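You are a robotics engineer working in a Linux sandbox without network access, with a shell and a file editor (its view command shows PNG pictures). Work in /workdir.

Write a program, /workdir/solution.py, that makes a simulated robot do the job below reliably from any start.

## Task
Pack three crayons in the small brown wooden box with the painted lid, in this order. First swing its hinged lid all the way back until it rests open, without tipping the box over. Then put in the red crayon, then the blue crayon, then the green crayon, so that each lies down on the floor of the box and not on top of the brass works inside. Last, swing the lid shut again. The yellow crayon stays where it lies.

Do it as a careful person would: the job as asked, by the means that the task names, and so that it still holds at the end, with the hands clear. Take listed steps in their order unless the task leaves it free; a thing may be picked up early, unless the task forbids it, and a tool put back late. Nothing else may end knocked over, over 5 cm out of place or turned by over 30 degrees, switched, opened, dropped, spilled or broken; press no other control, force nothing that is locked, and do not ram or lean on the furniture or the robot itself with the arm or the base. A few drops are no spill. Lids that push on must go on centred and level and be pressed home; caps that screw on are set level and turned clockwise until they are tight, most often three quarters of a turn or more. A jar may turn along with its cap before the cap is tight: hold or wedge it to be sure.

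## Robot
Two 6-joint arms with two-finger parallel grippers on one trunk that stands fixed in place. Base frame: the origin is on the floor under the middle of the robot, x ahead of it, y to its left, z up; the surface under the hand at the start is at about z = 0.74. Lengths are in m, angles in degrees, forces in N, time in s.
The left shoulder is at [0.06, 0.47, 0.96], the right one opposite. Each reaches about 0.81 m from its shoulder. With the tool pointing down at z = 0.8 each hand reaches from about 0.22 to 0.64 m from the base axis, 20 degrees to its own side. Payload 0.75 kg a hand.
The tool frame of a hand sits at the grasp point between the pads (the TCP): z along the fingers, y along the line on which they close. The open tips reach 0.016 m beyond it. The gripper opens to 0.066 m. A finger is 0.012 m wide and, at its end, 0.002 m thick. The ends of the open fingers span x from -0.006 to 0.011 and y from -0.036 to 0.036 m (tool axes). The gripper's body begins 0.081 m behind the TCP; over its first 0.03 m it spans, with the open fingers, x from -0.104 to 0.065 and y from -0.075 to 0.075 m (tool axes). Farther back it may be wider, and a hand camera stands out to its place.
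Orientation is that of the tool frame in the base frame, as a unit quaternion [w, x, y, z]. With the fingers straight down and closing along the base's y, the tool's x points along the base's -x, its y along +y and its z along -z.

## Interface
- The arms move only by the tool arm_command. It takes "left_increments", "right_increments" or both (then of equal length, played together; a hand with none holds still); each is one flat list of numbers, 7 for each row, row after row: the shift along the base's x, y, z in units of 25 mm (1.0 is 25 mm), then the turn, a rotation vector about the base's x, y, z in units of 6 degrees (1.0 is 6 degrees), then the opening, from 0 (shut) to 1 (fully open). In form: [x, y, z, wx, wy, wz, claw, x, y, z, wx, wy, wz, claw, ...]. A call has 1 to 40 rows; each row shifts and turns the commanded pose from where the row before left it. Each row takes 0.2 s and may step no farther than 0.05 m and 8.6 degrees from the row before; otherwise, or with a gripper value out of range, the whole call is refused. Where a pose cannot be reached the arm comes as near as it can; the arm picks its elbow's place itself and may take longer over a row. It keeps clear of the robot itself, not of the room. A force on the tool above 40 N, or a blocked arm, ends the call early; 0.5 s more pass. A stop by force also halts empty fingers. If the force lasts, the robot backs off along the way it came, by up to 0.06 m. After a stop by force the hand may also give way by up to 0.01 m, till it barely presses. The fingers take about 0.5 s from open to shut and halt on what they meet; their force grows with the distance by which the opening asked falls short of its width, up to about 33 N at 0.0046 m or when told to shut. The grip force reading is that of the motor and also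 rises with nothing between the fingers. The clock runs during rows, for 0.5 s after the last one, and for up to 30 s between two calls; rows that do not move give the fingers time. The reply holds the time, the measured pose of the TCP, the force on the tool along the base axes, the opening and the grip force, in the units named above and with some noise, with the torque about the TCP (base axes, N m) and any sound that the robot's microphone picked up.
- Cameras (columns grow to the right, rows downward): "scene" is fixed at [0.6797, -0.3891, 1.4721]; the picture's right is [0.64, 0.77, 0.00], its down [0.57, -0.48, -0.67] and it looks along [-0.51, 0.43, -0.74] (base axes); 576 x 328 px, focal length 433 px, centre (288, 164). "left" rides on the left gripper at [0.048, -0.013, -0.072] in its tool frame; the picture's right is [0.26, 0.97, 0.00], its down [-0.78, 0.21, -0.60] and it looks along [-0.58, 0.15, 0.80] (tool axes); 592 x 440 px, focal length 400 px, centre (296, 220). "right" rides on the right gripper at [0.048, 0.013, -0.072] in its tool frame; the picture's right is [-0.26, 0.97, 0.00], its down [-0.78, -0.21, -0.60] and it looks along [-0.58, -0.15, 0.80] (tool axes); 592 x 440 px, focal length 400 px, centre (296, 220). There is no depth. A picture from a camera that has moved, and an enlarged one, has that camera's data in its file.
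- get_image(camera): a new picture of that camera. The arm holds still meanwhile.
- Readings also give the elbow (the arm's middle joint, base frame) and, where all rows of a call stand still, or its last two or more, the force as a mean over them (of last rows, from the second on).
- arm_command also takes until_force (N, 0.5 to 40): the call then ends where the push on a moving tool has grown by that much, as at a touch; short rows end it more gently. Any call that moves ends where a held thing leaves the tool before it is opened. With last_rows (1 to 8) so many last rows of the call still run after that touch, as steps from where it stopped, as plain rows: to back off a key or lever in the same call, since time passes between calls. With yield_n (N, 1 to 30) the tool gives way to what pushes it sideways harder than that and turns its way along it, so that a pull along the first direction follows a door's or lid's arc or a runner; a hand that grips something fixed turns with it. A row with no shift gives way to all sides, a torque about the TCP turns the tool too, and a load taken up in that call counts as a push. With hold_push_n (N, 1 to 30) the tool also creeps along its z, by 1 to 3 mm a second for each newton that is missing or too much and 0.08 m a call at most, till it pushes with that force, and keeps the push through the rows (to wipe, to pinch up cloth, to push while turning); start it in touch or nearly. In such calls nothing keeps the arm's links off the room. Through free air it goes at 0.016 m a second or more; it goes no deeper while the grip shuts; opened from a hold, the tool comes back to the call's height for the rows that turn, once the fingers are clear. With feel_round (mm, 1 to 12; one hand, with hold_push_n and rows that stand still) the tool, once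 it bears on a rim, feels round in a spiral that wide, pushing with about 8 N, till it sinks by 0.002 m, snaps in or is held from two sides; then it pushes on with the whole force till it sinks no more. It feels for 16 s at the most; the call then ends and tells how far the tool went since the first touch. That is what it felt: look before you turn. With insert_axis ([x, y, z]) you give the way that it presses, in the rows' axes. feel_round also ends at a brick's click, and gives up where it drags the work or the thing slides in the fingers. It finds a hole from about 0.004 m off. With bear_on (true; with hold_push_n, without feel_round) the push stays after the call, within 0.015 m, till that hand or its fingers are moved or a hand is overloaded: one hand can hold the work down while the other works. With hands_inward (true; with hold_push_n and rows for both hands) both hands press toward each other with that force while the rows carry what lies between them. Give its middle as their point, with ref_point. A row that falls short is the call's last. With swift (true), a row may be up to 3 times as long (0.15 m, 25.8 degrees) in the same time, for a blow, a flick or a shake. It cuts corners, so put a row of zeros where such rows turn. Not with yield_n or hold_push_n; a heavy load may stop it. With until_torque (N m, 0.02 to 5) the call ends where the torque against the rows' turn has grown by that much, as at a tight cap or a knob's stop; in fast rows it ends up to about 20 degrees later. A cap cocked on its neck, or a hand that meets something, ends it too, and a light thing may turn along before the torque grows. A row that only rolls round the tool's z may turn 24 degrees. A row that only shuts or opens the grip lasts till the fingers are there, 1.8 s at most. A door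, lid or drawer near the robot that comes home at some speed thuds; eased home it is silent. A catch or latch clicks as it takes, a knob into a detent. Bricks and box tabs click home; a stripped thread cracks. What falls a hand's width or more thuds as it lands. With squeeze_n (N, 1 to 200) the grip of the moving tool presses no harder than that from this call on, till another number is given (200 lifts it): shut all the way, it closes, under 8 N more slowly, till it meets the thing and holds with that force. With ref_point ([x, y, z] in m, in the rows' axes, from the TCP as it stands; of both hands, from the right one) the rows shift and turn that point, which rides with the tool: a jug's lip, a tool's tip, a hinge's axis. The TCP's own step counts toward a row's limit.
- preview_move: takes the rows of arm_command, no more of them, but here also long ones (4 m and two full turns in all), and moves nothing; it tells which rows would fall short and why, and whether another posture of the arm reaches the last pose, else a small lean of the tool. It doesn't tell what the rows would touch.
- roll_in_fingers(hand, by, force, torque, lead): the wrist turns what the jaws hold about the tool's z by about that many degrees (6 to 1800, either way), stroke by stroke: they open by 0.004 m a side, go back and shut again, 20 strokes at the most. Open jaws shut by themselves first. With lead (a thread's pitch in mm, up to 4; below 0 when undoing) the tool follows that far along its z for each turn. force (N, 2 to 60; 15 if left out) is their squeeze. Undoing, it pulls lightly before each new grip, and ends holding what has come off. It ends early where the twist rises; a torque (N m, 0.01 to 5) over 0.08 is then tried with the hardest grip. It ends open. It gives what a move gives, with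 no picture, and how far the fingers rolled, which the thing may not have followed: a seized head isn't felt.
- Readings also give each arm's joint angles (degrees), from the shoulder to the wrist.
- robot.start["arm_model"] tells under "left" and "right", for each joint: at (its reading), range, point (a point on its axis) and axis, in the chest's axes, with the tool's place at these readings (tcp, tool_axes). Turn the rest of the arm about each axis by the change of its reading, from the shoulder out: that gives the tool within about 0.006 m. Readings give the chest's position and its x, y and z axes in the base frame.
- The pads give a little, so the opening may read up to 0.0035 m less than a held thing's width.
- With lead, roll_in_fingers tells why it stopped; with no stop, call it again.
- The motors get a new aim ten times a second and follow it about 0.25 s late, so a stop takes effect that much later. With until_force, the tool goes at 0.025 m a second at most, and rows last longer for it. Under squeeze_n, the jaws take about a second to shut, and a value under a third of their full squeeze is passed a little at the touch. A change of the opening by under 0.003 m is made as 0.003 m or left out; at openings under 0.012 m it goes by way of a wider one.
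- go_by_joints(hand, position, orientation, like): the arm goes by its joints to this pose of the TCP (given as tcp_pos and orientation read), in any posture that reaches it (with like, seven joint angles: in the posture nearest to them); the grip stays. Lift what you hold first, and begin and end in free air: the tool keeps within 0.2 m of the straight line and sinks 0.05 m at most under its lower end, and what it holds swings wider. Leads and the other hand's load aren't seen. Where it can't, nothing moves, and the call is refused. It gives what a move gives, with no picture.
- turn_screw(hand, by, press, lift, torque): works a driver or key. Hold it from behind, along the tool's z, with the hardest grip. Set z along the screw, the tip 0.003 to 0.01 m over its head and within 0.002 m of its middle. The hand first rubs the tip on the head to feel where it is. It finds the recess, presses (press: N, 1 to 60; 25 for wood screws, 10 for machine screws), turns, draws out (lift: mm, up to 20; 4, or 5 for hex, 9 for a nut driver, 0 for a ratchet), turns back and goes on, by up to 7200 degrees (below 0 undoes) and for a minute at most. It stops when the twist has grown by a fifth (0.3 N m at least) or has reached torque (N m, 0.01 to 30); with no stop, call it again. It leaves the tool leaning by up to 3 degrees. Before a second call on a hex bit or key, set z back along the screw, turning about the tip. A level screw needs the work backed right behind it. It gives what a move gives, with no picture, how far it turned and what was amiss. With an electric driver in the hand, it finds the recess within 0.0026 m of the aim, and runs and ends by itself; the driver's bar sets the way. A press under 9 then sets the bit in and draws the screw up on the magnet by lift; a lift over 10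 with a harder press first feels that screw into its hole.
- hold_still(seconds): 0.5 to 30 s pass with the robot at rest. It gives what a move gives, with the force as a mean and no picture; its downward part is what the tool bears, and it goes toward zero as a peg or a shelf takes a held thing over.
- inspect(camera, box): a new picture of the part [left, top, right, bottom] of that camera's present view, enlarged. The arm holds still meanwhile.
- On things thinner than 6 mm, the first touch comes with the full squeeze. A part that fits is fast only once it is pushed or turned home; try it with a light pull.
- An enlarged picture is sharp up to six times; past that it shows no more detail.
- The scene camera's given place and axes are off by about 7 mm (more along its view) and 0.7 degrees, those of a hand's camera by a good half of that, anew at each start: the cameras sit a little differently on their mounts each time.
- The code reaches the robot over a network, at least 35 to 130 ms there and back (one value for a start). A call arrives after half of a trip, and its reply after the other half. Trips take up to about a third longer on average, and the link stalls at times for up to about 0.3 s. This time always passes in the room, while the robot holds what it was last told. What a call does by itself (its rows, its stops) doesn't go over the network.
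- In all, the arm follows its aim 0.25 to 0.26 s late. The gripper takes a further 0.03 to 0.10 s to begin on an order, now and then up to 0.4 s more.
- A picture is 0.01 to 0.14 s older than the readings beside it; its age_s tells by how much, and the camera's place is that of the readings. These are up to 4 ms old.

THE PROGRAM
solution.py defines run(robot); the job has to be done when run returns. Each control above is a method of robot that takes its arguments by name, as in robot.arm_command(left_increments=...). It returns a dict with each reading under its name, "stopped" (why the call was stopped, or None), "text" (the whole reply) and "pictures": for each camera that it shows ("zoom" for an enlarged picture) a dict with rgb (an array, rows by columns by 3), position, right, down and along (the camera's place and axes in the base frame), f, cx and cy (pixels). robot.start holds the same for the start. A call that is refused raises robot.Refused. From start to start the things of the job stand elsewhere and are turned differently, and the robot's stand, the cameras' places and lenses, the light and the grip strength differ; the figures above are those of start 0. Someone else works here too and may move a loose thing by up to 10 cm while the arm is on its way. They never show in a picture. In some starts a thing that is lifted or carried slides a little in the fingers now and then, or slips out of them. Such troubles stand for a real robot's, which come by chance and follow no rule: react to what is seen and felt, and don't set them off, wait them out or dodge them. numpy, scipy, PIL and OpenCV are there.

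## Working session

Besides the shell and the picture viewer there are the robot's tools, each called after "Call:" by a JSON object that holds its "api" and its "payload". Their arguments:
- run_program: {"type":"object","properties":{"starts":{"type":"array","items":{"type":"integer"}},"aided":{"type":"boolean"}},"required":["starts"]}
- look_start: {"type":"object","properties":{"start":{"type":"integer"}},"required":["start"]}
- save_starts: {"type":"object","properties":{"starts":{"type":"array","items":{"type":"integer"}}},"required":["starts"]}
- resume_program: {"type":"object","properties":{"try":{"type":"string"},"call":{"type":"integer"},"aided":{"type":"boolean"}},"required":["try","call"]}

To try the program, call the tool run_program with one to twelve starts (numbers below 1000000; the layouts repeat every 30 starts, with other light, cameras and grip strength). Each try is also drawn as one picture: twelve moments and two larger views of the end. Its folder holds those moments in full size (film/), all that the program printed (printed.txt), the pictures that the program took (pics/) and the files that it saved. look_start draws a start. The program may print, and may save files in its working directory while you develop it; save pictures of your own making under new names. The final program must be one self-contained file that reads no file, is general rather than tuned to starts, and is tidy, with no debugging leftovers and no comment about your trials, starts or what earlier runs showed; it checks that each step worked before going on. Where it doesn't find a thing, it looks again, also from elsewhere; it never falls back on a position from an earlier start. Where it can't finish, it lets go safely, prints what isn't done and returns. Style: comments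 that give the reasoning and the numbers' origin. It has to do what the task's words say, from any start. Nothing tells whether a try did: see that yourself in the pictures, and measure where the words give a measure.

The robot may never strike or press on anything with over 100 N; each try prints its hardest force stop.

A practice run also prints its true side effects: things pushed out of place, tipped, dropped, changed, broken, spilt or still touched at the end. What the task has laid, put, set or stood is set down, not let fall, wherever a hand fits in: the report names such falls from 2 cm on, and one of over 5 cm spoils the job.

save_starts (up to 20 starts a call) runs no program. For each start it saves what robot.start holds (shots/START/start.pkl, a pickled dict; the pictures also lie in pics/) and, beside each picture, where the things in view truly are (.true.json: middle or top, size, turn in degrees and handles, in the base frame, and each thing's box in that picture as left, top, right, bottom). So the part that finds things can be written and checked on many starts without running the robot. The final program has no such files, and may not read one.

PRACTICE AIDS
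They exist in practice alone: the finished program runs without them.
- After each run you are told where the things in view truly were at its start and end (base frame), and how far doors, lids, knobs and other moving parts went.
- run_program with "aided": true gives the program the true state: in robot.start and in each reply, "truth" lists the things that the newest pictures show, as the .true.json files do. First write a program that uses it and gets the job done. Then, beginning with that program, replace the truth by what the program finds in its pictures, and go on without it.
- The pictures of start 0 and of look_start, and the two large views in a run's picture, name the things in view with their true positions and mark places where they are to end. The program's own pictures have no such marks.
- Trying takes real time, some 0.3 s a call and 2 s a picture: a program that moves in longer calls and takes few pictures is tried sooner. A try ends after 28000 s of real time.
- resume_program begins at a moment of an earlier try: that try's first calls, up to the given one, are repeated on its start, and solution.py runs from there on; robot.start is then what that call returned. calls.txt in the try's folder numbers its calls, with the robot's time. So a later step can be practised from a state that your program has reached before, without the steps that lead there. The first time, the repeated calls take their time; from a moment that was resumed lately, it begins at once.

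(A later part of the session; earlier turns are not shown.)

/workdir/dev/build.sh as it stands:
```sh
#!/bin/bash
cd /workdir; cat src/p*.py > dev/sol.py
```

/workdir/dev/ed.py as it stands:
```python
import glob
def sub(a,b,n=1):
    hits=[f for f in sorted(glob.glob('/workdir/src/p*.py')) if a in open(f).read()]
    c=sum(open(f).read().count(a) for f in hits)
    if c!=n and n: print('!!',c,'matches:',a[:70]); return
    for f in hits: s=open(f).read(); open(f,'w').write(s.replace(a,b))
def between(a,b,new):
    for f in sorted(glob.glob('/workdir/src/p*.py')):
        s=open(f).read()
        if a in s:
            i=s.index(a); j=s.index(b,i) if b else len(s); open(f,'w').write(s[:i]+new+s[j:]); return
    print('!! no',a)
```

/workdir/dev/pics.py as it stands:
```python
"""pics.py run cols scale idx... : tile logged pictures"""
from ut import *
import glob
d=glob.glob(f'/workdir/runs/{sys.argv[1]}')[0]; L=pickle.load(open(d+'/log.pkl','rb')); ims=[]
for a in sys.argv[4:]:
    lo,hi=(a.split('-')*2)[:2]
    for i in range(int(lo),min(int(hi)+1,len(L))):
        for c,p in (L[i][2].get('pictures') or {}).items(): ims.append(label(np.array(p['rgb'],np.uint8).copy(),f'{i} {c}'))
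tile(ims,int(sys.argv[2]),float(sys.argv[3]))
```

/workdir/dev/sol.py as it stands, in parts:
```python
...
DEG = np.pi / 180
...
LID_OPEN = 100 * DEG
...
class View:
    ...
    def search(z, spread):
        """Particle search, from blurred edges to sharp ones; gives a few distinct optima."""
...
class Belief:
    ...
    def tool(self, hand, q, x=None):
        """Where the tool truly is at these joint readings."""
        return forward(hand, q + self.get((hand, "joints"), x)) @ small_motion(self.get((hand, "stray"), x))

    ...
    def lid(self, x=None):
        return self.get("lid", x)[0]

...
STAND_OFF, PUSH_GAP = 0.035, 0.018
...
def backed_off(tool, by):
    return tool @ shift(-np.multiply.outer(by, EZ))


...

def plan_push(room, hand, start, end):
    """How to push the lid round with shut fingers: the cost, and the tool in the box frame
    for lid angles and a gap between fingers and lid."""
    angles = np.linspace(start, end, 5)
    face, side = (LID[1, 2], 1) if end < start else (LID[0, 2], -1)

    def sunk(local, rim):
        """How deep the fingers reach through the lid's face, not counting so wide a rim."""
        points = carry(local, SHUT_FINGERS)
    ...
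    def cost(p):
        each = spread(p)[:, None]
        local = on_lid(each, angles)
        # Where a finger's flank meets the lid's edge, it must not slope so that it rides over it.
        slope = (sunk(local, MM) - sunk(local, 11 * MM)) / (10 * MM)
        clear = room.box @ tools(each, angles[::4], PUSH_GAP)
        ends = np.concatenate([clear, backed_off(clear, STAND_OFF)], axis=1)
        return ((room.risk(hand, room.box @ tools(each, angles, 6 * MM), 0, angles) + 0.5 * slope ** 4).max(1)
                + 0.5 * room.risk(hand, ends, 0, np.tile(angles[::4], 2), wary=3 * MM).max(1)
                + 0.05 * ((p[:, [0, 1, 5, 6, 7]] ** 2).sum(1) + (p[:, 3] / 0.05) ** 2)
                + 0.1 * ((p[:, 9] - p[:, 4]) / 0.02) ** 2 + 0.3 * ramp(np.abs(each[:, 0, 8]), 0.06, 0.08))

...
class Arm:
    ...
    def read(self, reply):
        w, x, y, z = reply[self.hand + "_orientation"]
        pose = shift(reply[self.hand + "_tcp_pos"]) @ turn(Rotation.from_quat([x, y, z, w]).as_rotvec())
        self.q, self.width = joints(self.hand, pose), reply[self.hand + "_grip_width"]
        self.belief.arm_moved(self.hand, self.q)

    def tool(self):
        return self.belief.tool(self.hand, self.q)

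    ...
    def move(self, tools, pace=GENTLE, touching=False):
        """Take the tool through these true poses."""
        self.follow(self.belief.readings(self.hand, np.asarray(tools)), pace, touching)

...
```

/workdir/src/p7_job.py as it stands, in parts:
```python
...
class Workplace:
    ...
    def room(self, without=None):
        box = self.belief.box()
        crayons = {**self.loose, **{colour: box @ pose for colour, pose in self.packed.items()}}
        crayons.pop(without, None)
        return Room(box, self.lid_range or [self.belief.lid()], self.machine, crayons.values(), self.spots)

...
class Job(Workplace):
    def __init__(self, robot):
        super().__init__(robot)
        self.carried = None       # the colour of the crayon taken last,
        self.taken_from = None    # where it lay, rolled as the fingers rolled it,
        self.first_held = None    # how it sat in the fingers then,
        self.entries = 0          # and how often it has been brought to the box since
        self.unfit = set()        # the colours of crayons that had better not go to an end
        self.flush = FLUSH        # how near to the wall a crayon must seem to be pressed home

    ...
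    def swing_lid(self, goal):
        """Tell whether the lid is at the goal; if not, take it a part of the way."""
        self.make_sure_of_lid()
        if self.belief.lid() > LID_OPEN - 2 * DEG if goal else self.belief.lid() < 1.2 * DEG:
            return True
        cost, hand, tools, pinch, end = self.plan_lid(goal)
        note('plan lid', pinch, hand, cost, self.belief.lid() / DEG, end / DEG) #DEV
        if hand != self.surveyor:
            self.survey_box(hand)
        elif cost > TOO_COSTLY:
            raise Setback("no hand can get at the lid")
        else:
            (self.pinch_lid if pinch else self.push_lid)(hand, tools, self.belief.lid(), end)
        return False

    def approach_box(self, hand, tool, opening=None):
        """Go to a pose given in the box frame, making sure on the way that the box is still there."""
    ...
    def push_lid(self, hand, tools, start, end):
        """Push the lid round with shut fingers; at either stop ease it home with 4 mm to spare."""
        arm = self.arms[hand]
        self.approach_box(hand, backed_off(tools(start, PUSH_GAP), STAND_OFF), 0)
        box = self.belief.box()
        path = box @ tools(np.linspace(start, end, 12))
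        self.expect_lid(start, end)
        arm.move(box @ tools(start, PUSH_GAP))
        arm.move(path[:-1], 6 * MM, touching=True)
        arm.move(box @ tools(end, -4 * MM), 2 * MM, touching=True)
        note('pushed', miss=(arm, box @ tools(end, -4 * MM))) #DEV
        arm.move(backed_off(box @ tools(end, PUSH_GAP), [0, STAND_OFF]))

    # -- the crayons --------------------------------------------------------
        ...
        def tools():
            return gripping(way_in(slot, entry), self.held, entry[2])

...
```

Call:
{"api": "run_program", "payload": {"starts": [11027,10307,10553,11022,11013,10341], "aided": true}}

```text
start 11027: the program ran to its end; ended at 290 s after 82 calls; force stops 0; side effects: none; picture: runs/053_start11027/film.png
truly, at the start (base frame, m): music box lid middle [0.585, -0.05, 0.816], turned to -0.0 degrees (shut 0.0, open 100.0); wax crayon middle [0.276, -0.11, 0.745], turned 11.0 degrees; music box middle [0.584, -0.049, 0.775], turned 38.0 degrees; wax crayon middle [0.262, 0.107, 0.745], turned -170.0 degrees; wax crayon middle [0.295, -0.002, 0.745], turned 99.0 degrees; sewing run button middle [0.505, -0.26, 0.93], slid to -0.0 (shut 0.0, open 0.003); presser foot middle [0.571, -0.214, 0.858], slid to 0.0003 (shut 0.0, open 0.016); wax crayon middle [0.33, 0.27, 0.745], turned 90.0 degrees; sewing machine middle [0.552, -0.365, 0.876], turned -90.0 degrees; wool ball middle [0.483, 0.274, 0.764], turned 91.0 degrees; wool ball middle [0.482, 0.368, 0.767], turned 90.0 degrees; music box crank middle [0.648, 0.025, 0.769], turned to -0.0 degrees (shut 0.0, open 360.0); sewing machine switch middle [0.456, -0.515, 0.77], turned to -10.0 degrees (shut -10.0, open 10.0); winder cone middle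 [0.63, 0.35, 0.825], turned to 0.0 degrees (shut 0.0, open 360.0); wool winder middle [0.63, 0.295, 0.765], turned -90.0 degrees
truly, at the end (base frame, m): music box lid middle [0.547, 0.029, 0.867], turned to 98.7 degrees (shut 0.0, open 100.0); wax crayon middle [0.276, -0.11, 0.745], turned 11.0 degrees; music box middle [0.583, -0.031, 0.775], turned 31.0 degrees; wax crayon middle [0.262, 0.107, 0.745], turned -170.0 degrees; wax crayon middle [0.295, -0.002, 0.745], turned 99.0 degrees; music box barrel middle [0.574, -0.015, 0.778], turned to -0.0 degrees (shut 0.0, open 360.0); music box crank middle [0.656, 0.035, 0.769], turned to -0.0 degrees (shut 0.0, open 360.0); wool ball middle [0.73, -0.001, 0.767], turned 90.0 degrees; sewing machine middle [0.552, -0.365, 0.876], turned -90.0 degrees; wool ball middle [0.482, 0.368, 0.767], turned 90.0 degrees; wax crayon middle [0.33, 0.27, 0.745], turned 90.0 degrees; cotton patch middle [0.37, 0.55, 0.74], its own corners [[0.27, 0.65, 0.74], [0.27, 0.45, 0.74], [0.47, 0.45, 0.74], [0.47, 0.65, 0.74]], 100% lying open; wool ball middle [0.483, 0.274, 0.764], turned 91.0 degrees; wool winder crank middle [0.578, 0.405, 0.795], turned to 0.0 degrees (shut 0.0, open 360.0); winder cone middle [0.63, 0.35, 0.825], turned to 0.0 degrees (shut 0.0, open 360.0)
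truly, parts that move: music box lid turns from 0 (shut) to 100 (open) degrees: -0 at the start, -0 to 98.7 on the way, 98.7 at the end; sewing run button slides from 0 (shut) to 3 (open) mm: -0 at the start, -0 to -0 on the way, -0 at the end; presser foot slides from 0 (shut) to 16 (open) mm: 0.3 at the start, 0.3 to 0.3 on the way, 0.3 at the end; music box crank turns from 0 (shut) to 360 (open) degrees: -0 at the start, -0.2 to -0 on the way, -0 at the end; sewing machine switch turns from -10 (shut) to 10 (open) degrees: -10 at the start, -10 to -10 on the way, -10 at the end; winder cone turns from 0 (shut) to 360 (open) degrees: 0 at the start, 0 to 0 on the way, 0 at the end; wool winder crank turns from 0 (shut) to 360 (open) degrees: 0 at the start, 0 to 0 on the way, 0 at the end; bobbin winder slides from 0 (shut) to 20 (open) mm: 0 at the start, 0 to 0 on the way, 0 at the end
calls 83 cpu 105

start 10307: the program ran to its end; ended at 309 s after 83 calls; force stops 1, the hardest at 40 N; side effects: none; picture: runs/053_start10307/film.png
truly, at the start (base frame, m): music box lid middle [0.585, -0.05, 0.816], turned to -0.0 degrees (shut 0.0, open 100.0); wax crayon middle [0.276, -0.11, 0.745], turned 11.0 degrees; music box middle [0.584, -0.049, 0.775], turned 38.0 degrees; wax crayon middle [0.262, 0.107, 0.745], turned -170.0 degrees; wax crayon middle [0.295, -0.002, 0.745], turned 99.0 degrees; sewing run button middle [0.505, -0.26, 0.93], slid to -0.0 (shut 0.0, open 0.003); presser foot middle [0.571, -0.214, 0.858], slid to 0.0003 (shut 0.0, open 0.016); wax crayon middle [0.33, 0.27, 0.745], turned 90.0 degrees; wool ball middle [0.483, 0.274, 0.764], turned 91.0 degrees; sewing machine middle [0.552, -0.365, 0.876],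 turned -90.0 degrees; music box crank middle [0.648, 0.025, 0.769], turned to -0.0 degrees (shut 0.0, open 360.0); wool ball middle [0.482, 0.368, 0.767], turned 90.0 degrees; bobbin winder middle [0.56, -0.49, 1.014], slid to 0.0 (shut 0.0, open 0.02); stitch dial middle [0.485, -0.515, 0.9], turned to 0.0 degrees (shut 0.0, open 180.0); winder cone middle [0.63, 0.35, 0.825], turned to 0.0 degrees (shut 0.0, open 360.0)
truly, at the end (base frame, m): music box lid middle [0.542, 0.029, 0.867], turned to 97.6 degrees (shut 0.0, open 100.0); wax crayon middle [0.276, -0.11, 0.745], turned 11.0 degrees; music box middle [0.574, -0.031, 0.775], turned 28.0 degrees; wax crayon middle [0.262, 0.107, 0.745], turned -170.0 degrees; wax crayon middle [0.295, -0.002, 0.745], turned 99.0 degrees; presser foot middle [0.571, -0.214, 0.858], slid to 0.0003 (shut 0.0, open 0.016); sewing needle bar middle [0.554, -0.255, 0.875], slid to 0.0004 (shut 0.0, open 0.022); music box barrel middle [0.565, -0.016, 0.778], turned to -0.0 degrees (shut 0.0, open 360.0); sewing machine middle [0.552, -0.365, 0.876], turned -90.0 degrees; music box crank middle [0.65, 0.03, 0.769], turned to -0.0 degrees (shut 0.0, open 360.0); wool ball middle [0.73, -0.001, 0.767], turned 90.0 degrees; bobbin winder middle [0.56, -0.49, 1.014], slid to 0.0 (shut 0.0, open 0.02); wool ball middle [0.482, 0.368, 0.767], turned 90.0 degrees; wax crayon middle [0.33, 0.27, 0.745], turned 90.0 degrees; cotton patch middle [0.37, 0.55, 0.74], its own corners [[0.27, 0.65, 0.74], [0.27, 0.45, 0.74], [0.47, 0.45, 0.74], [0.47, 0.65, 0.74]], 100% lying open; wool ball middle [0.483, 0.274, 0.764], turned 91.0 degrees
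truly, parts that move: music box lid turns from 0 (shut) to 100 (open) degrees: -0 at the start, -0 to 97.6 on the way, 97.6 at the end; sewing run button slides from 0 (shut) to 3 (open) mm: -0 at the start, -0 to -0 on the way, -0 at the end; presser foot slides from 0 (shut) to 16 (open) mm: 0.3 at the start, 0.3 to 0.3 on the way, 0.3 at the end; music box crank turns from 0 (shut) to 360 (open) degrees: -0 at the start, -0 to -0 on the way, -0 at the end; bobbin winder slides from 0 (shut) to 20 (open) mm: 0 at the start, 0 to 0 on the way, 0 at the end; stitch dial turns from 0 (shut) to 180 (open) degrees: 0 at the start, 0 to 0 on the way, 0 at the end; winder cone turns from 0 (shut) to 360 (open) degrees: 0 at the start, 0 to 0 on the way, 0 at the end; wool winder crank turns from 0 (shut) to 360 (open) degrees: 0 at the start, 0 to 0 on the way, 0 at the end
calls 84 cpu 115

start 10553: the program ran to its end; ended at 146 s after 46 calls; force stops 0; side effects: none; picture: runs/053_start10553/film.png
truly, at the start (base frame, m): music box lid middle [0.552, 0.008, 0.816], turned to -0.0 degrees (shut 0.0, open 100.0); wax crayon middle [0.316, -0.111, 0.745], turned -56.0 degrees; music box middle [0.551, 0.009, 0.775], turned 38.0 degrees; wax crayon middle [0.42, 0.154, 0.745], turned -48.0 degrees; wax crayon middle [0.298, 0.124, 0.745], turned 50.0 degrees; sewing run button middle [0.555, -0.26, 0.93], slid to -0.0 (shut 0.0, open 0.003); sewing needle bar middle [0.604, -0.255, 0.875], slid to 0.0004 (shut 0.0, open 0.022); presser foot middle [0.621, -0.214, 0.858], slid to 0.0003 (shut 0.0, open 0.016); wax crayon middle [0.38, 0.27, 0.745], turned 90.0 degrees; wool ball middle [0.533, 0.274, 0.764], turned 91.0 degrees; sewing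 machine middle [0.603, -0.365, 0.876], turned -90.0 degrees; music box crank middle [0.616, 0.083, 0.769], turned to -0.0 degrees (shut 0.0, open 360.0)
truly, at the end (base frame, m): music box lid middle [0.507, 0.069, 0.866], turned to 100.0 degrees (shut 0.0, open 100.0); wax crayon middle [0.316, -0.111, 0.745], turned -56.0 degrees; music box middle [0.548, 0.012, 0.775], turned 36.0 degrees; wax crayon middle [0.42, 0.154, 0.745], turned -48.0 degrees; wax crayon middle [0.298, 0.124, 0.745], turned 50.0 degrees; presser foot middle [0.621, -0.214, 0.858], slid to 0.0003 (shut 0.0, open 0.016); sewing needle bar middle [0.604, -0.255, 0.875], slid to 0.0004 (shut 0.0, open 0.022); music box barrel middle [0.537, 0.026, 0.778], turned to -0.0 degrees (shut 0.0, open 360.0); music box crank middle [0.615, 0.083, 0.769], turned to -0.0 degrees (shut 0.0, open 360.0); sewing machine middle [0.603, -0.365, 0.876], turned -90.0 degrees; wax crayon middle [0.38, 0.27, 0.745], turned 90.0 degrees; cotton patch middle [0.42, 0.55, 0.74], its own corners [[0.32, 0.65, 0.74], [0.32, 0.45, 0.74], [0.52, 0.45, 0.74], [0.52, 0.65, 0.74]], 100% lying open; wool ball middle [0.531, 0.368, 0.767], turned 90.0 degrees; bobbin winder middle [0.61, -0.49, 1.014], slid to 0.0 (shut 0.0, open 0.02); wool winder crank middle [0.628, 0.405, 0.795], turned to 0.0 degrees (shut 0.0, open 360.0)
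truly, parts that move: music box lid turns from 0 (shut) to 100 (open) degrees: -0 at the start, -0 to 100 on the way, 100 at the end; sewing run button slides from 0 (shut) to 3 (open) mm: -0 at the start, -0 to -0 on the way, -0 at the end; sewing needle bar slides from 0 (shut) to 22 (open) mm: 0.4 at the start, 0.4 to 0.4 on the way, 0.4 at the end; presser foot slides from 0 (shut) to 16 (open) mm: 0.3 at the start, 0.3 to 0.3 on the way, 0.3 at the end; music box crank turns from 0 (shut) to 360 (open) degrees: -0 at the start, -0 to -0 on the way, -0 at the end; wool winder crank turns from 0 (shut) to 360 (open) degrees: 0 at the start, 0 to 0 on the way, 0 at the end; bobbin winder slides from 0 (shut) to 20 (open) mm: 0 at the start, 0 to 0 on the way, 0 at the end; stitch dial turns from 0 (shut) to 180 (open) degrees: 0 at the start, 0 to 0 on the way, 0 at the end
calls 47 cpu 47

start 11022: the program ran to its end; ended at 125 s after 44 calls; force stops 0; side effects: none; picture: runs/053_start11022/film.png
truly, at the start (base frame, m): music box lid middle [0.547, 0.028, 0.816], turned to -0.0 degrees (shut 0.0, open 100.0); wax crayon middle [0.221, -0.127, 0.745], turned -107.0 degrees; music box middle [0.546, 0.027, 0.775], turned 116.0 degrees; wax crayon middle [0.253, 0.315, 0.745], turned -94.0 degrees; wax crayon middle [0.286, 0.11, 0.745], turned 123.0 degrees; sewing run button middle [0.455, -0.26, 0.93], slid to -0.0 (shut 0.0, open 0.003); presser foot middle [0.521, -0.214, 0.858], slid to 0.0003 (shut 0.0, open 0.016); music box crank middle [0.488, 0.106, 0.769], turned to -0.0 degrees (shut 0.0, open 360.0); wax crayon middle [0.28, 0.27, 0.745], turned 90.0 degrees; wool ball middle [0.433, 0.274, 0.764], turned 91.0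 degrees; sewing machine middle [0.502, -0.365, 0.876], turned -90.0 degrees; wool ball middle [0.432, 0.368, 0.767], turned 90.0 degrees; winder cone middle [0.58, 0.35, 0.825], turned to 0.0 degrees (shut 0.0, open 360.0); wool ball middle [0.68, -0.001, 0.767], turned 90.0 degrees; bobbin winder middle [0.51, -0.49, 1.014], slid to 0.0 (shut 0.0, open 0.02); wool winder crank middle [0.528, 0.405, 0.795], turned to 0.0 degrees (shut 0.0, open 360.0)
truly, at the end (base frame, m): music box lid middle [0.481, -0.011, 0.866], turned to 100.0 degrees (shut 0.0, open 100.0); wax crayon middle [0.221, -0.127, 0.745], turned -107.0 degrees; music box middle [0.543, 0.023, 0.775], turned 118.0 degrees; wax crayon middle [0.253, 0.315, 0.745], turned -94.0 degrees; wax crayon middle [0.286, 0.11, 0.745], turned 123.0 degrees; bobbin winder middle [0.51, -0.49, 1.014], slid to 0.0 (shut 0.0, open 0.02); stitch dial middle [0.435, -0.515, 0.9], turned to 0.0 degrees (shut 0.0, open 180.0); sewing run button middle [0.455, -0.26, 0.93], slid to -0.0 (shut 0.0, open 0.003); music box barrel middle [0.527, 0.014, 0.778], turned to 0.0 degrees (shut 0.0, open 360.0); music box crank middle [0.482, 0.099, 0.769], turned to 0.0 degrees (shut 0.0, open 360.0); sewing hand wheel middle [0.51, -0.584, 0.945], turned to 0.0 degrees (shut 0.0, open 360.0); sewing machine middle [0.502, -0.365, 0.876], turned -90.0 degrees; wool ball middle [0.68, -0.001, 0.767], turned 90.0 degrees; sewing needle bar middle [0.504, -0.255, 0.875], slid to 0.0004 (shut 0.0, open 0.022); presser foot middle [0.521, -0.214, 0.858], slid to 0.0003 (shut 0.0, open 0.016); sewing machine switch middle [0.406, -0.515, 0.77], turned to -10.0 degrees (shut -10.0, open 10.0)
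truly, parts that move: music box lid turns from 0 (shut) to 100 (open) degrees: -0 at the start, -0 to 100 on the way, 100 at the end; sewing run button slides from 0 (shut) to 3 (open) mm: -0 at the start, -0 to -0 on the way, -0 at the end; presser foot slides from 0 (shut) to 16 (open) mm: 0.3 at the start, 0.3 to 0.3 on the way, 0.3 at the end; music box crank turns from 0 (shut) to 360 (open) degrees: -0 at the start, -0 to -0 on the way, 0 at the end; winder cone turns from 0 (shut) to 360 (open) degrees: 0 at the start, 0 to 0 on the way, 0 at the end; bobbin winder slides from 0 (shut) to 20 (open) mm: 0 at the start, 0 to 0 on the way, 0 at the end; wool winder crank turns from 0 (shut) to 360 (open) degrees: 0 at the start, 0 to 0 on the way, 0 at the end; lantern crank turns from 0 (shut) to 360 (open) degrees: -0 at the start, -0 to -0 on the way, -0 at the end
calls 45 cpu 46

start 11013: the program ran to its end; ended at 130 s after 45 calls; force stops 0; side effects: none; picture: runs/053_start11013/film.png
truly, at the start (base frame, m): music box lid middle [0.644, 0.166, 0.816], turned to -0.0 degrees (shut 0.0, open 100.0); wax crayon middle [0.522, -0.209, 0.745], turned -145.0 degrees; music box middle [0.644, 0.168, 0.775], turned -5.0 degrees; wax crayon middle [0.343, 0.101, 0.745], turned 32.0 degrees; wax crayon middle [0.455, -0.066, 0.745], turned -73.0 degrees; wool ball middle [0.396, 0.288, 0.764], turned 136.0 degrees; wax crayon middle [0.29, 0.177, 0.745], turned 135.0 degrees; wool ball middle [0.328, 0.353, 0.767], turned 135.0 degrees; winder cone middle [0.445, 0.445, 0.825], turned to 0.0 degrees (shut 0.0, open 360.0); wool winder crank middle [0.37, 0.448, 0.795], turned to 0.0 degrees (shut 0.0, open 360.0); wool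 winder middle [0.484, 0.407, 0.765], turned -45.0 degrees; cotton patch middle [0.12, 0.403, 0.74], its own corners [[-0.021, 0.403, 0.74], [0.12, 0.262, 0.74], [0.262, 0.403, 0.74], [0.12, 0.544, 0.74]], 100% lying open; lantern switch middle [0.31, 0.581, 0.79], turned to -10.0 degrees (shut -10.0, open 10.0)
truly, at the end (base frame, m): music box lid middle [0.655, 0.24, 0.866], turned to 100.0 degrees (shut 0.0, open 100.0); wax crayon middle [0.522, -0.209, 0.745], turned -145.0 degrees; music box middle [0.645, 0.17, 0.775], turned -8.0 degrees; wax crayon middle [0.343, 0.101, 0.745], turned 32.0 degrees; wax crayon middle [0.455, -0.066, 0.745], turned -73.0 degrees; music box barrel middle [0.648, 0.188, 0.778], turned to -0.0 degrees (shut 0.0, open 360.0); wool ball middle [0.764, 0.267, 0.767], turned 135.0 degrees; music box crank middle [0.743, 0.174, 0.769], turned to -0.0 degrees (shut 0.0, open 360.0); winder cone middle [0.445, 0.445, 0.825], turned to 0.0 degrees (shut 0.0, open 360.0); wool winder middle [0.484, 0.407, 0.765], turned -45.0 degrees; wool ball middle [0.396, 0.288, 0.764], turned 136.0 degrees; presser foot middle [0.803, 0.004, 0.858], slid to 0.0003 (shut 0.0, open 0.016); wool ball middle [0.328, 0.353, 0.767], turned 135.0 degrees; wax crayon middle [0.29, 0.177, 0.745], turned 135.0 degrees
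truly, parts that move: music box lid turns from 0 (shut) to 100 (open) degrees: -0 at the start, -0 to 100 on the way, 100 at the end; winder cone turns from 0 (shut) to 360 (open) degrees: 0 at the start, 0 to 0 on the way, 0 at the end; wool winder crank turns from 0 (shut) to 360 (open) degrees: 0 at the start, 0 to 0 on the way, 0 at the end; lantern switch turns from -10 (shut) to 10 (open) degrees: -10 at the start, -10 to -10 on the way, -10 at the end; lantern crank turns from 0 (shut) to 360 (open) degrees: -0 at the start, -0 to -0 on the way, -0 at the end; music box crank turns from 0 (shut) to 360 (open) degrees: -0 at the start, -0 to -0 on the way, -0 at the end; presser foot slides from 0 (shut) to 16 (open) mm: 0.3 at the start, 0.3 to 0.3 on the way, 0.3 at the end; sewing run button slides from 0 (shut) to 3 (open) mm: -0 at the start, -0 to -0 on the way, -0 at the end
calls 46 cpu 33

start 10341: the program ran to its end; ended at 124 s after 44 calls; force stops 0; side effects: none; picture: runs/053_start10341/film.png
truly, at the start (base frame, m): music box lid middle [0.532, -0.002, 0.816], turned to -0.0 degrees (shut 0.0, open 100.0); wax crayon middle [0.258, -0.102, 0.745], turned -6.0 degrees; music box middle [0.531, -0.003, 0.775], turned 146.0 degrees; wax crayon middle [0.324, 0.201, 0.745], turned 6.0 degrees; wax crayon middle [0.257, 0.186, 0.745], turned 164.0 degrees; sewing run button middle [0.505, -0.21, 0.93], slid to -0.0 (shut 0.0, open 0.003); music box crank middle [0.441, 0.036, 0.769], turned to -0.0 degrees (shut 0.0, open 360.0); wax crayon middle [0.33, 0.32, 0.745], turned 90.0 degrees; wool ball middle [0.483, 0.324, 0.764], turned 91.0 degrees; presser foot middle [0.571, -0.164, 0.858], slid to 0.0003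 (shut 0.0, open 0.016); wool ball middle [0.482, 0.418, 0.767], turned 90.0 degrees; sewing machine middle [0.552, -0.315, 0.876], turned -90.0 degrees
truly, at the end (base frame, m): music box lid middle [0.49, -0.062, 0.866], turned to 100.0 degrees (shut 0.0, open 100.0); wax crayon middle [0.258, -0.102, 0.745], turned -6.0 degrees; music box middle [0.529, -0.003, 0.775], turned 147.0 degrees; wax crayon middle [0.324, 0.201, 0.745], turned 6.0 degrees; wax crayon middle [0.257, 0.186, 0.745], turned 164.0 degrees; stitch dial middle [0.485, -0.465, 0.9], turned to 0.0 degrees (shut 0.0, open 180.0); bobbin winder middle [0.56, -0.44, 1.014], slid to 0.0 (shut 0.0, open 0.02); music box barrel middle [0.519, -0.018, 0.778], turned to -0.0 degrees (shut 0.0, open 360.0); presser foot middle [0.571, -0.164, 0.858], slid to 0.0003 (shut 0.0, open 0.016); sewing run button middle [0.505, -0.21, 0.93], slid to -0.0 (shut 0.0, open 0.003); music box crank middle [0.438, 0.034, 0.769], turned to -0.0 degrees (shut 0.0, open 360.0); sewing needle bar middle [0.554, -0.205, 0.875], slid to 0.0004 (shut 0.0, open 0.022); sewing hand wheel middle [0.56, -0.534, 0.945], turned to 0.0 degrees (shut 0.0, open 360.0); wool ball middle [0.73, 0.049, 0.767], turned 90.0 degrees; sewing machine middle [0.552, -0.315, 0.876], turned -90.0 degrees; sewing machine switch middle [0.456, -0.465, 0.77], turned to -10.0 degrees (shut -10.0, open 10.0)
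truly, parts that move: music box lid turns from 0 (shut) to 100 (open) degrees: -0 at the start, -0 to 100 on the way, 100 at the end; sewing run button slides from 0 (shut) to 3 (open) mm: -0 at the start, -0 to -0 on the way, -0 at the end; music box crank turns from 0 (shut) to 360 (open) degrees: -0 at the start, -0 to -0 on the way, -0 at the end; presser foot slides from 0 (shut) to 16 (open) mm: 0.3 at the start, 0.3 to 0.3 on the way, 0.3 at the end; wool winder crank turns from 0 (shut) to 360 (open) degrees: 0 at the start, 0 to 0 on the way, 0 at the end; winder cone turns from 0 (shut) to 360 (open) degrees: 0 at the start, 0 to 0 on the way, 0 at the end; sewing machine switch turns from -10 (shut) to 10 (open) degrees: -10 at the start, -10 to -10 on the way, -10 at the end; stitch dial turns from 0 (shut) to 180 (open) degrees: 0 at the start, 0 to 0 on the way, 0 at the end
calls 45 cpu 45
```

```bash
cd /workdir/dev; for r in 053_start11027 053_start10307; do echo == $r; grep -E "tab width|retry|plan lid|track [lr]|pushed|##|  push|  pinch" ../runs/$r/notes.txt | awk '/tab width/{p=1} p' | cut -c1-110; done
```

```text
== 053_start11027
 23 tab width 0.0383 miss [0.8 -0.6 0.2] 0.2 F [7.6 5.6 0.7]
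 31 track right 2 0.928 box [579 -42 35] lid 42.5 /[42.7] err [-0.8 1.8] 0.4
 31    push right 1.15 [-31 -56 190 -54 -31 -41 -67 27 0 -30]
 31    push left 9.96 [-59 -14 -208 -66 -26 -42 4 39 -2 -34]
 31    push right 1.18 [-38 -56 190 -58 -35 -31 -60 6 3 -36]
 31    push left 9.49 [-60 -16 -208 -66 -28 -75 -36 24 4 -34]
 31 plan lid False right 1.15 42.5 100
 40 pushed miss [0.8 1.3 -0.7] 0.1 F [-7.7 -12.6 5.4]
 46 track right 2 0.334 box [578 -41 35] lid 100.0 /[1.8] err [-7.7 2.9] -0.5
 50 track right 2 0.805 box [582 -37 36] lid 2.5 /[1.8] err [-2.3 4] 0.1
 50    pinch right 3.35 [-17 -28 -84 6 1 -10 -31 -82 6 2]
 50    pinch left 61.5 [-71 -13 -76 4 11 -64 14 -86 4 8]
 50 plan lid True right 3.35 2.46 55
 56 track right 1 0.94 box [582 -37 37] lid 2.3 /[1.8] err [-2 4.4] 0.6
 59 tab width 0.038 miss [-0.7 -1.6 -2.3] 0.3 F [-5.2 -3.4 -0.4]
 67 track right 2 0.832 box [582 -32 32] lid 41.1 /[40.5] err [-0.5 0.2] 0.1
 67    push right 0.863 [-33 -59 -164 -61 -35 -35 -65 -4 -5 -34]
 67    push left 7.96 [-58 -29 -200 -65 -30 -62 -33 48 5 -28]
 67    push right 1 [-35 -59 192 -61 -42 -40 -64 17 1 -38]
 67    push left 9.36 [-57 -28 -199 -66 -32 -68 -34 10 3 -33]
 67 plan lid False right 0.863 41.1 100
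 76 pushed miss [0.6 -2.6 -0.7] 0.8 F [-7.8 -15.9 4.7]
 82 track right 2 1.25 box [579 -28 32] lid 99.4 /[98.7] err [-1.6 4.1] 0.6
== 053_start10307
 23 tab width 0.0381 miss [1.6 -0.1 3.6] 0.3 F [-7.6 -6 -0.3]
 24 retry [37.8 59.8 41.9 -19.7 51.9 90.3]
 33 track right 2 0.911 box [578 -42 35] lid 39.6 /[40.4] err [-2.5 0.5] 0.1
 33    push right 1.19 [-44 -53 186 -55 -44 -27 -63 2 -3 -29]
 33    push left 10.8 [-57 -8 -228 -66 -32 -34 3 57 -3 -29]
 33    push right 1.31 [-31 -55 20 -55 -38 -24 -56 -3 2 -38]
 33    push left 10.1 [-58 -9 -223 -66 -39 -75 -33 47 4 -39]
 33    pinch right 1.76 [-10 -30 -80 6 -2 -9 -31 -76 6 1]
 33    pinch left 0.883 [-60 0 90 0 7 -50 -1 90 1 8]
 33 plan lid False right 1.19 39.6 100
 42 pushed miss [-0.1 1 1.3] 0.3 F [-5.5 -11.2 5.1]
 48 track right 2 0 box [572 -38 33] lid 100.0 /[3.7] err [-2.7 3] 1.0
 52 track right 2 0.791 box [572 -40 32] lid 4.7 /[3.7] err [-4.3 1.5] 0.4
 52    pinch right 2.16 [-12 -25 -84 6 2 -5 -29 -78 6 1]
 52    pinch left 44.9 [-61 -12 70 4 13 -73 6 99 2 5]
 52 plan lid True right 2.16 4.74 55
 58 track right 1 1.14 box [572 -40 32] lid 4.8 /[3.7] err [-3.5 1.5] 0.4
 61 tab width 0.0376 miss [-0.9 0.4 0.8] 0.2 F [6.4 4.7 0.1]
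 69 track right 2 0.944 box [571 -35 29] lid 41.5 /[40.9] err [-3.9 -0.1] 0.5
 69    push right 0.813 [-29 -61 6 -61 -35 -18 -68 35 3 -29]
 69    push left 5.45 [-61 -32 -187 -63 -34 -56 -37 41 5 -37]
 69    push right 0.718 [-35 -58 -163 -50 -36 -40 -57 19 -0 -32]
 69    push left 6.6 [-62 -31 -203 -65 -44 -55 -36 49 4 -28]
 69 plan lid False right 0.813 41.5 100
 77 pushed miss [0.3 -1.5 -0.4] 0.5 F [-9 -14 5.1]
 83 track right 2 1.08 box [570 -33 28] lid 98.8 /[97.6] err [-4.1 -0.1] 0.3
```

```bash
cd /workdir/dev; cat > t_x.py <<'E'
import pickle
for r,a,b in (('053_start11027',31,43),('053_start10307',33,45)):
    L=pickle.load(open(f'/workdir/runs/{r}/log.pkl','rb'))
    print([(i,L[i][0][:3],len(L[i][1].get('right_increments',[]))//7,round(L[i][2].get('time',0)),[t['now'] for t in L[i][2].get('truth') or () if t['name']=='music box lid'],'SOUND' if 'thud' in L[i][2]['text'] else '') for i in range(a,b)])
E
python t_x.py; OMP_NUM_THREADS=1 python pics.py 053_start11027 4 0.42 33-41
```

```text
[(31, 'get', 0, 0, [42.7], ''), (32, 'arm', 4, 108, [42.7], ''), (33, 'arm', 40, 117, [42.7], ''), (34, 'arm', 30, 124, [42.7], ''), (35, 'ins', 0, 0, [42.7], ''), (36, 'arm', 26, 131, [16.4], ''), (37, 'ins', 0, 0, [16.4], ''), (38, 'arm', 7, 134, [2.5], ''), (39, 'arm', 27, 140, [1.8], ''), (40, 'arm', 8, 142, [1.8], ''), (41, 'arm', 10, 145, [1.8], ''), (42, 'arm', 16, 150, [1.8], '')]
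[(33, 'get', 0, 0, [40.4], ''), (34, 'arm', 4, 132, [40.4], ''), (35, 'arm', 40, 140, [40.4], ''), (36, 'arm', 18, 144, [40.4], ''), (37, 'ins', 0, 0, [40.4], ''), (38, 'arm', 25, 151, [13.7], ''), (39, 'ins', 0, 0, [13.6], ''), (40, 'arm', 7, 154, [3.8], ''), (41, 'arm', 22, 158, [3.7], ''), (42, 'arm', 9, 161, [3.7], ''), (43, 'arm', 10, 164, [3.7], ''), (44, 'arm', 11, 167, [3.7], '')]
```

View /workdir/tmp/a.png

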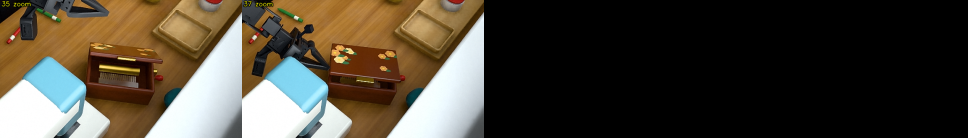

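```bash
cd /workdir/dev; cat > t_x.py <<'E'
import glob,re,numpy as np
E=[];Z=[]
for d in sorted(glob.glob('/workdir/runs/0[345]*')):
    if int(d.split('/')[-1][:3])<36: continue
    try: T=open(d+'/notes.txt').read().splitlines()
    except OSError: continue
    p=0
    for l in T:
        if 'pushed' in l: p=1
        m=re.search(r'track [lr]\w+ 2 (\S+) box .* lid (\S+) /\[(\S+)\]',l)
        if m and p and float(m[1])>.4:
            p=0; e,t=float(m[2]),float(m[3])
            (E if t>90 else Z if t<8 else []).append((e,t))
for X in (E,Z):
    X=np.array(X); print(len(X),np.percentile(X[:,0]-X[:,1],[0,5,25,50,75,95,100]).round(1),[tuple(x) for x in X.tolist() if .05<x[1]<99.9])
E
python t_x.py; sed -n '/def travel/,/def look_at/p' ../src/p7_job.py; sed -n '/^def raised/,/^class/p' ../src/p7_job.py
```

```text
80 [-3.6 -0.6  0.1  0.4  0.6  0.8  1.2] [(98.8, 97.6), (99.4, 98.7)]
64 [-1.5 -0.7 -0.3  0.2  0.5  0.9  3.5] [(-0.2, 0.4), (0.9, 0.6), (-0.7, 0.8), (4.7, 3.7), (2.5, 1.8)]
    def travel(self, hand, tool, opening=None):
        """Bring a hand to a pose, with the other one out of the way and the fingers narrow meanwhile."""
        arm = self.arms[hand]
        self.park([other for other in HANDS if other != hand])
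        self.out.add(hand)
        if opening is not None and opening < arm.opening:
            arm.grip(opening)
        self.route(hand, tool)
        if opening is not None and opening > arm.opening:
            arm.grip(opening)

    def look_at(self, hand, points, distance, seen=None, unlike=()):
def raised(hand, tool, by):
    """A pose so much higher, drawn in towards the shoulder if that is out of reach."""
    higher = shift(by * EZ) @ tool
    arm = carry(higher, -WRIST_TO_TCP * EZ) - SHOULDER[hand]
    q = joints(hand, shift(-unit(arm) * max(length(arm) - LONGEST_REACH + 0.012, 0)) @ higher)
    # The rolls stay as they are, since they may be near the ends of their ranges.
    q[[3, 5]] = joints(hand, tool)[[3, 5]]
    return forward(hand, q)


class Workplace:
```

```bash
cd /workdir/dev; grep -n "swing_lid\|LID_OPEN" ../src/p7_job.py; cat > e1.py <<'E'
from ed import *
sub('''def plan_push(room, hand, start, end):''','''def before_push(tool):
    """Where the hand waits for a push (box frame). Fingers that come from the side
    wait farther off, so that they pass well clear of the lid's edge on their way down."""
    return backed_off(tool, STAND_OFF * (1 + np.abs(tool[..., 0, 2])))


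def plan_push(room, hand, start, end):''')
sub('''        clear = room.box @ tools(each, angles[::4], PUSH_GAP)
        ends = np.concatenate([clear, backed_off(clear, STAND_OFF)], axis=1)
''','''        clear = tools(each, angles[::4], PUSH_GAP)
        ends = room.box @ np.concatenate([clear, before_push(clear)], axis=1)
''')
sub('''        self.approach_box(hand, backed_off(tools(start, PUSH_GAP), STAND_OFF), 0)
''','''        self.approach_box(hand, before_push(tools(start, PUSH_GAP)), 0)
''')
sub('''        arm.move(backed_off(box @ tools(end, PUSH_GAP), [0, STAND_OFF]))
''','''        self.pushed_from = start
        clear = tools(end, PUSH_GAP)
        arm.move([box @ clear, box @ before_push(clear)])
''')
sub('''        if self.belief.lid() > LID_OPEN - 2 * DEG if goal else self.belief.lid() < 1.2 * DEG:
''','''        # Pictures tell the angle to about a degree, so a lid that seems just short of open gets a second push.
        slack = 2 * DEG if self.pushed_from > 90 * DEG else 0.5 * DEG
        if self.belief.lid() > LID_OPEN - slack if goal else self.belief.lid() < 1.2 * DEG:
''')
sub('''        self.carried = None       # the colour''','''        self.pushed_from = 0.0    # the lid's angle before its last push
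        self.carried = None       # the colour''')
E
python e1.py; ./build.sh
```

```text
219:                if not share or abs(trial.lid() - LID_OPEN / 2) > LID_OPEN / 2 + 4 * DEG:
269:        self.expect_lid(0, LID_OPEN)
407:    def swing_lid(self, goal):
410:        if self.belief.lid() > LID_OPEN - 2 * DEG if goal else self.belief.lid() < 1.2 * DEG:
498:        if self.belief.lid() < LID_OPEN - 8 * DEG:
499:            self.swing_lid(LID_OPEN)
737:        steps = [("find the box", self.get_ready), ("open the lid", self.swing_lid, LID_OPEN),
739:                 ("shut the lid", self.swing_lid, 0.0)]
```

Call:
{"api": "run_program", "payload": {"starts": [11027,10307,3437], "aided": true}}

```text
start 11027: the program ran to its end; ended at 189 s after 60 calls; force stops 0; side effects: none; picture: runs/054_start11027/film.png
truly, at the start (base frame, m): music box lid middle [0.585, -0.05, 0.816], turned to -0.0 degrees (shut 0.0, open 100.0); wax crayon middle [0.276, -0.11, 0.745], turned 11.0 degrees; music box middle [0.584, -0.049, 0.775], turned 38.0 degrees; wax crayon middle [0.262, 0.107, 0.745], turned -170.0 degrees; wax crayon middle [0.295, -0.002, 0.745], turned 99.0 degrees; sewing run button middle [0.505, -0.26, 0.93], slid to -0.0 (shut 0.0, open 0.003); presser foot middle [0.571, -0.214, 0.858], slid to 0.0003 (shut 0.0, open 0.016); wax crayon middle [0.33, 0.27, 0.745], turned 90.0 degrees; sewing machine middle [0.552, -0.365, 0.876], turned -90.0 degrees; wool ball middle [0.483, 0.274, 0.764], turned 91.0 degrees; wool ball middle [0.482, 0.368, 0.767], turned 90.0 degrees; music box crank middle [0.648, 0.025, 0.769], turned to -0.0 degrees (shut 0.0, open 360.0); sewing machine switch middle [0.456, -0.515, 0.77],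 turned to -10.0 degrees (shut -10.0, open 10.0); winder cone middle [0.63, 0.35, 0.825], turned to 0.0 degrees (shut 0.0, open 360.0); wool winder middle [0.63, 0.295, 0.765], turned -90.0 degrees
truly, at the end (base frame, m): music box lid middle [0.542, 0.019, 0.866], turned to 100.0 degrees (shut 0.0, open 100.0); wax crayon middle [0.276, -0.11, 0.745], turned 11.0 degrees; music box middle [0.578, -0.041, 0.775], turned 31.0 degrees; wax crayon middle [0.262, 0.107, 0.745], turned -170.0 degrees; wax crayon middle [0.295, -0.002, 0.745], turned 99.0 degrees; presser foot middle [0.571, -0.214, 0.858], slid to 0.0003 (shut 0.0, open 0.016); music box barrel middle [0.569, -0.026, 0.778], turned to 0.0 degrees (shut 0.0, open 360.0); sewing machine middle [0.552, -0.365, 0.876], turned -90.0 degrees; music box crank middle [0.651, 0.024, 0.769], turned to 0.0 degrees (shut 0.0, open 360.0); wool ball middle [0.73, -0.001, 0.767], turned 90.0 degrees; wool ball middle [0.482, 0.368, 0.767], turned 90.0 degrees; wax crayon middle [0.33, 0.27, 0.745], turned 90.0 degrees; cotton patch middle [0.37, 0.55, 0.74], its own corners [[0.27, 0.65, 0.74], [0.27, 0.45, 0.74], [0.47, 0.45, 0.74], [0.47, 0.65, 0.74]], 100% lying open; wool ball middle [0.483, 0.274, 0.764], turned 91.0 degrees; wool winder crank middle [0.578, 0.405, 0.795], turned to 0.0 degrees (shut 0.0, open 360.0); winder cone middle [0.63, 0.35, 0.825], turned to 0.0 degrees (shut 0.0, open 360.0)
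truly, parts that move: music box lid turns from 0 (shut) to 100 (open) degrees: -0 at the start, -0 to 100 on the way, 100 at the end; sewing run button slides from 0 (shut) to 3 (open) mm: -0 at the start, -0 to -0 on the way, -0 at the end; presser foot slides from 0 (shut) to 16 (open) mm: 0.3 at the start, 0.3 to 0.3 on the way, 0.3 at the end; music box crank turns from 0 (shut) to 360 (open) degrees: -0 at the start, -0 to -0 on the way, 0 at the end; sewing machine switch turns from -10 (shut) to 10 (open) degrees: -10 at the start, -10 to -10 on the way, -10 at the end; winder cone turns from 0 (shut) to 360 (open) degrees: 0 at the start, 0 to 0 on the way, 0 at the end; wool winder crank turns from 0 (shut) to 360 (open) degrees: 0 at the start, 0 to 0 on the way, 0 at the end; lantern crank turns from 0 (shut) to 360 (open) degrees: -0 at the start, -0 to -0 on the way, -0 at the end
calls 61 cpu 59

start 10307: the program ran to its end; ended at 187 s after 59 calls; force stops 0; side effects: none; picture: runs/054_start10307/film.png
truly, at the start (base frame, m): music box lid middle [0.585, -0.05, 0.816], turned to -0.0 degrees (shut 0.0, open 100.0); wax crayon middle [0.276, -0.11, 0.745], turned 11.0 degrees; music box middle [0.584, -0.049, 0.775], turned 38.0 degrees; wax crayon middle [0.262, 0.107, 0.745], turned -170.0 degrees; wax crayon middle [0.295, -0.002, 0.745], turned 99.0 degrees; sewing run button middle [0.505, -0.26, 0.93], slid to -0.0 (shut 0.0, open 0.003); presser foot middle [0.571, -0.214, 0.858], slid to 0.0003 (shut 0.0, open 0.016); wax crayon middle [0.33, 0.27, 0.745], turned 90.0 degrees; wool ball middle [0.483, 0.274, 0.764], turned 91.0 degrees; sewing machine middle [0.552, -0.365, 0.876], turned -90.0 degrees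; music box crank middle [0.648, 0.025, 0.769], turned to -0.0 degrees (shut 0.0, open 360.0); wool ball middle [0.482, 0.368, 0.767], turned 90.0 degrees; bobbin winder middle [0.56, -0.49, 1.014], slid to 0.0 (shut 0.0, open 0.02); stitch dial middle [0.485, -0.515, 0.9], turned to 0.0 degrees (shut 0.0, open 180.0); winder cone middle [0.63, 0.35, 0.825], turned to 0.0 degrees (shut 0.0, open 360.0)
truly, at the end (base frame, m): music box lid middle [0.542, 0.019, 0.866], turned to 100.0 degrees (shut 0.0, open 100.0); wax crayon middle [0.276, -0.11, 0.745], turned 11.0 degrees; music box middle [0.58, -0.04, 0.775], turned 33.0 degrees; wax crayon middle [0.262, 0.107, 0.745], turned -170.0 degrees; wax crayon middle [0.295, -0.002, 0.745], turned 99.0 degrees; presser foot middle [0.571, -0.214, 0.858], slid to 0.0003 (shut 0.0, open 0.016); music box barrel middle [0.57, -0.025, 0.778], turned to -0.0 degrees (shut 0.0, open 360.0); sewing needle bar middle [0.554, -0.255, 0.875], slid to 0.0004 (shut 0.0, open 0.022); music box crank middle [0.651, 0.027, 0.769], turned to -0.0 degrees (shut 0.0, open 360.0); wool ball middle [0.73, -0.001, 0.767], turned 90.0 degrees; sewing machine middle [0.552, -0.365, 0.876], turned -90.0 degrees; wool ball middle [0.482, 0.368, 0.767], turned 90.0 degrees; wax crayon middle [0.33, 0.27, 0.745], turned 90.0 degrees; cotton patch middle [0.37, 0.55, 0.74], its own corners [[0.27, 0.65, 0.74], [0.27, 0.45, 0.74], [0.47, 0.45, 0.74], [0.47, 0.65, 0.74]], 100% lying open; wool ball middle [0.483, 0.274, 0.764], turned 91.0 degrees; wool winder crank middle [0.578, 0.405, 0.795], turned to 0.0 degrees (shut 0.0, open 360.0)
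truly, parts that move: music box lid turns from 0 (shut) to 100 (open) degrees: -0 at the start, -0 to 100 on the way, 100 at the end; sewing run button slides from 0 (shut) to 3 (open) mm: -0 at the start, -0 to -0 on the way, -0 at the end; presser foot slides from 0 (shut) to 16 (open) mm: 0.3 at the start, 0.3 to 0.3 on the way, 0.3 at the end; music box crank turns from 0 (shut) to 360 (open) degrees: -0 at the start, -0 to -0 on the way, -0 at the end; bobbin winder slides from 0 (shut) to 20 (open) mm: 0 at the start, 0 to 0 on the way, 0 at the end; stitch dial turns from 0 (shut) to 180 (open) degrees: 0 at the start, 0 to 0 on the way, 0 at the end; winder cone turns from 0 (shut) to 360 (open) degrees: 0 at the start, 0 to 0 on the way, 0 at the end; wool winder crank turns from 0 (shut) to 360 (open) degrees: 0 at the start, 0 to 0 on the way, 0 at the end
calls 60 cpu 62

start 3437: the program ran to its end; ended at 182 s after 59 calls; force stops 0; side effects: none; picture: runs/054_start3437/film.png
truly, at the start (base frame, m): music box lid middle [0.585, -0.05, 0.816], turned to -0.0 degrees (shut 0.0, open 100.0); wax crayon middle [0.276, -0.11, 0.745], turned 11.0 degrees; music box middle [0.584, -0.049, 0.775], turned 38.0 degrees; wax crayon middle [0.262, 0.107, 0.745], turned -170.0 degrees; wax crayon middle [0.295, -0.002, 0.745], turned 99.0 degrees; sewing run button middle [0.505, -0.26, 0.93], slid to -0.0 (shut 0.0, open 0.003); presser foot middle [0.571, -0.214, 0.858], slid to 0.0003 (shut 0.0, open 0.016); wax crayon middle [0.33, 0.27, 0.745], turned 90.0 degrees; bobbin winder middle [0.56, -0.49, 1.014], slid to 0.0 (shut 0.0, open 0.02); sewing machine middle [0.553, -0.365, 0.876], turned -90.0 degrees; wool ball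 middle [0.483, 0.274, 0.764], turned 91.0 degrees
truly, at the end (base frame, m): music box lid middle [0.543, 0.019, 0.866], turned to 100.0 degrees (shut 0.0, open 100.0); wax crayon middle [0.276, -0.11, 0.745], turned 11.0 degrees; music box middle [0.582, -0.04, 0.775], turned 34.0 degrees; wax crayon middle [0.262, 0.107, 0.745], turned -170.0 degrees; wax crayon middle [0.295, -0.002, 0.745], turned 99.0 degrees; presser foot middle [0.571, -0.214, 0.858], slid to 0.0003 (shut 0.0, open 0.016); sewing needle bar middle [0.554, -0.255, 0.875], slid to 0.0004 (shut 0.0, open 0.022); music box barrel middle [0.572, -0.025, 0.778], turned to 0.0 degrees (shut 0.0, open 360.0); music box crank middle [0.652, 0.028, 0.769], turned to 0.0 degrees (shut 0.0, open 360.0); sewing machine middle [0.553, -0.365, 0.876], turned -90.0 degrees; wool ball middle [0.481, 0.368, 0.767], turned 90.0 degrees; wax crayon middle [0.33, 0.27, 0.745], turned 90.0 degrees; cotton patch middle [0.37, 0.55, 0.74], its own corners [[0.27, 0.65, 0.74], [0.27, 0.45, 0.74], [0.47, 0.45, 0.74], [0.47, 0.65, 0.74]], 100% lying open; wool ball middle [0.73, -0.001, 0.767], turned 90.0 degrees; bobbin winder middle [0.56, -0.49, 1.014], slid to 0.0 (shut 0.0, open 0.02); wool ball middle [0.483, 0.274, 0.764], turned 91.0 degrees
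truly, parts that move: music box lid turns from 0 (shut) to 100 (open) degrees: -0 at the start, -0 to 100 on the way, 100 at the end; sewing run button slides from 0 (shut) to 3 (open) mm: -0 at the start, -0 to -0 on the way, -0 at the end; presser foot slides from 0 (shut) to 16 (open) mm: 0.3 at the start, 0.3 to 0.3 on the way, 0.3 at the end; bobbin winder slides from 0 (shut) to 20 (open) mm: 0 at the start, 0 to 0 on the way, 0 at the end; wool winder crank turns from 0 (shut) to 360 (open) degrees: 0 at the start, 0 to 0 on the way, 0 at the end; winder cone turns from 0 (shut) to 360 (open) degrees: 0 at the start, 0 to 0 on the way, 0 at the end; sewing machine switch turns from -10 (shut) to 10 (open) degrees: -10 at the start, -10 to -10 on the way, -10 at the end; stitch dial turns from 0 (shut) to 180 (open) degrees: 0 at the start, 0 to 0 on the way, 0 at the end
calls 60 cpu 60
```

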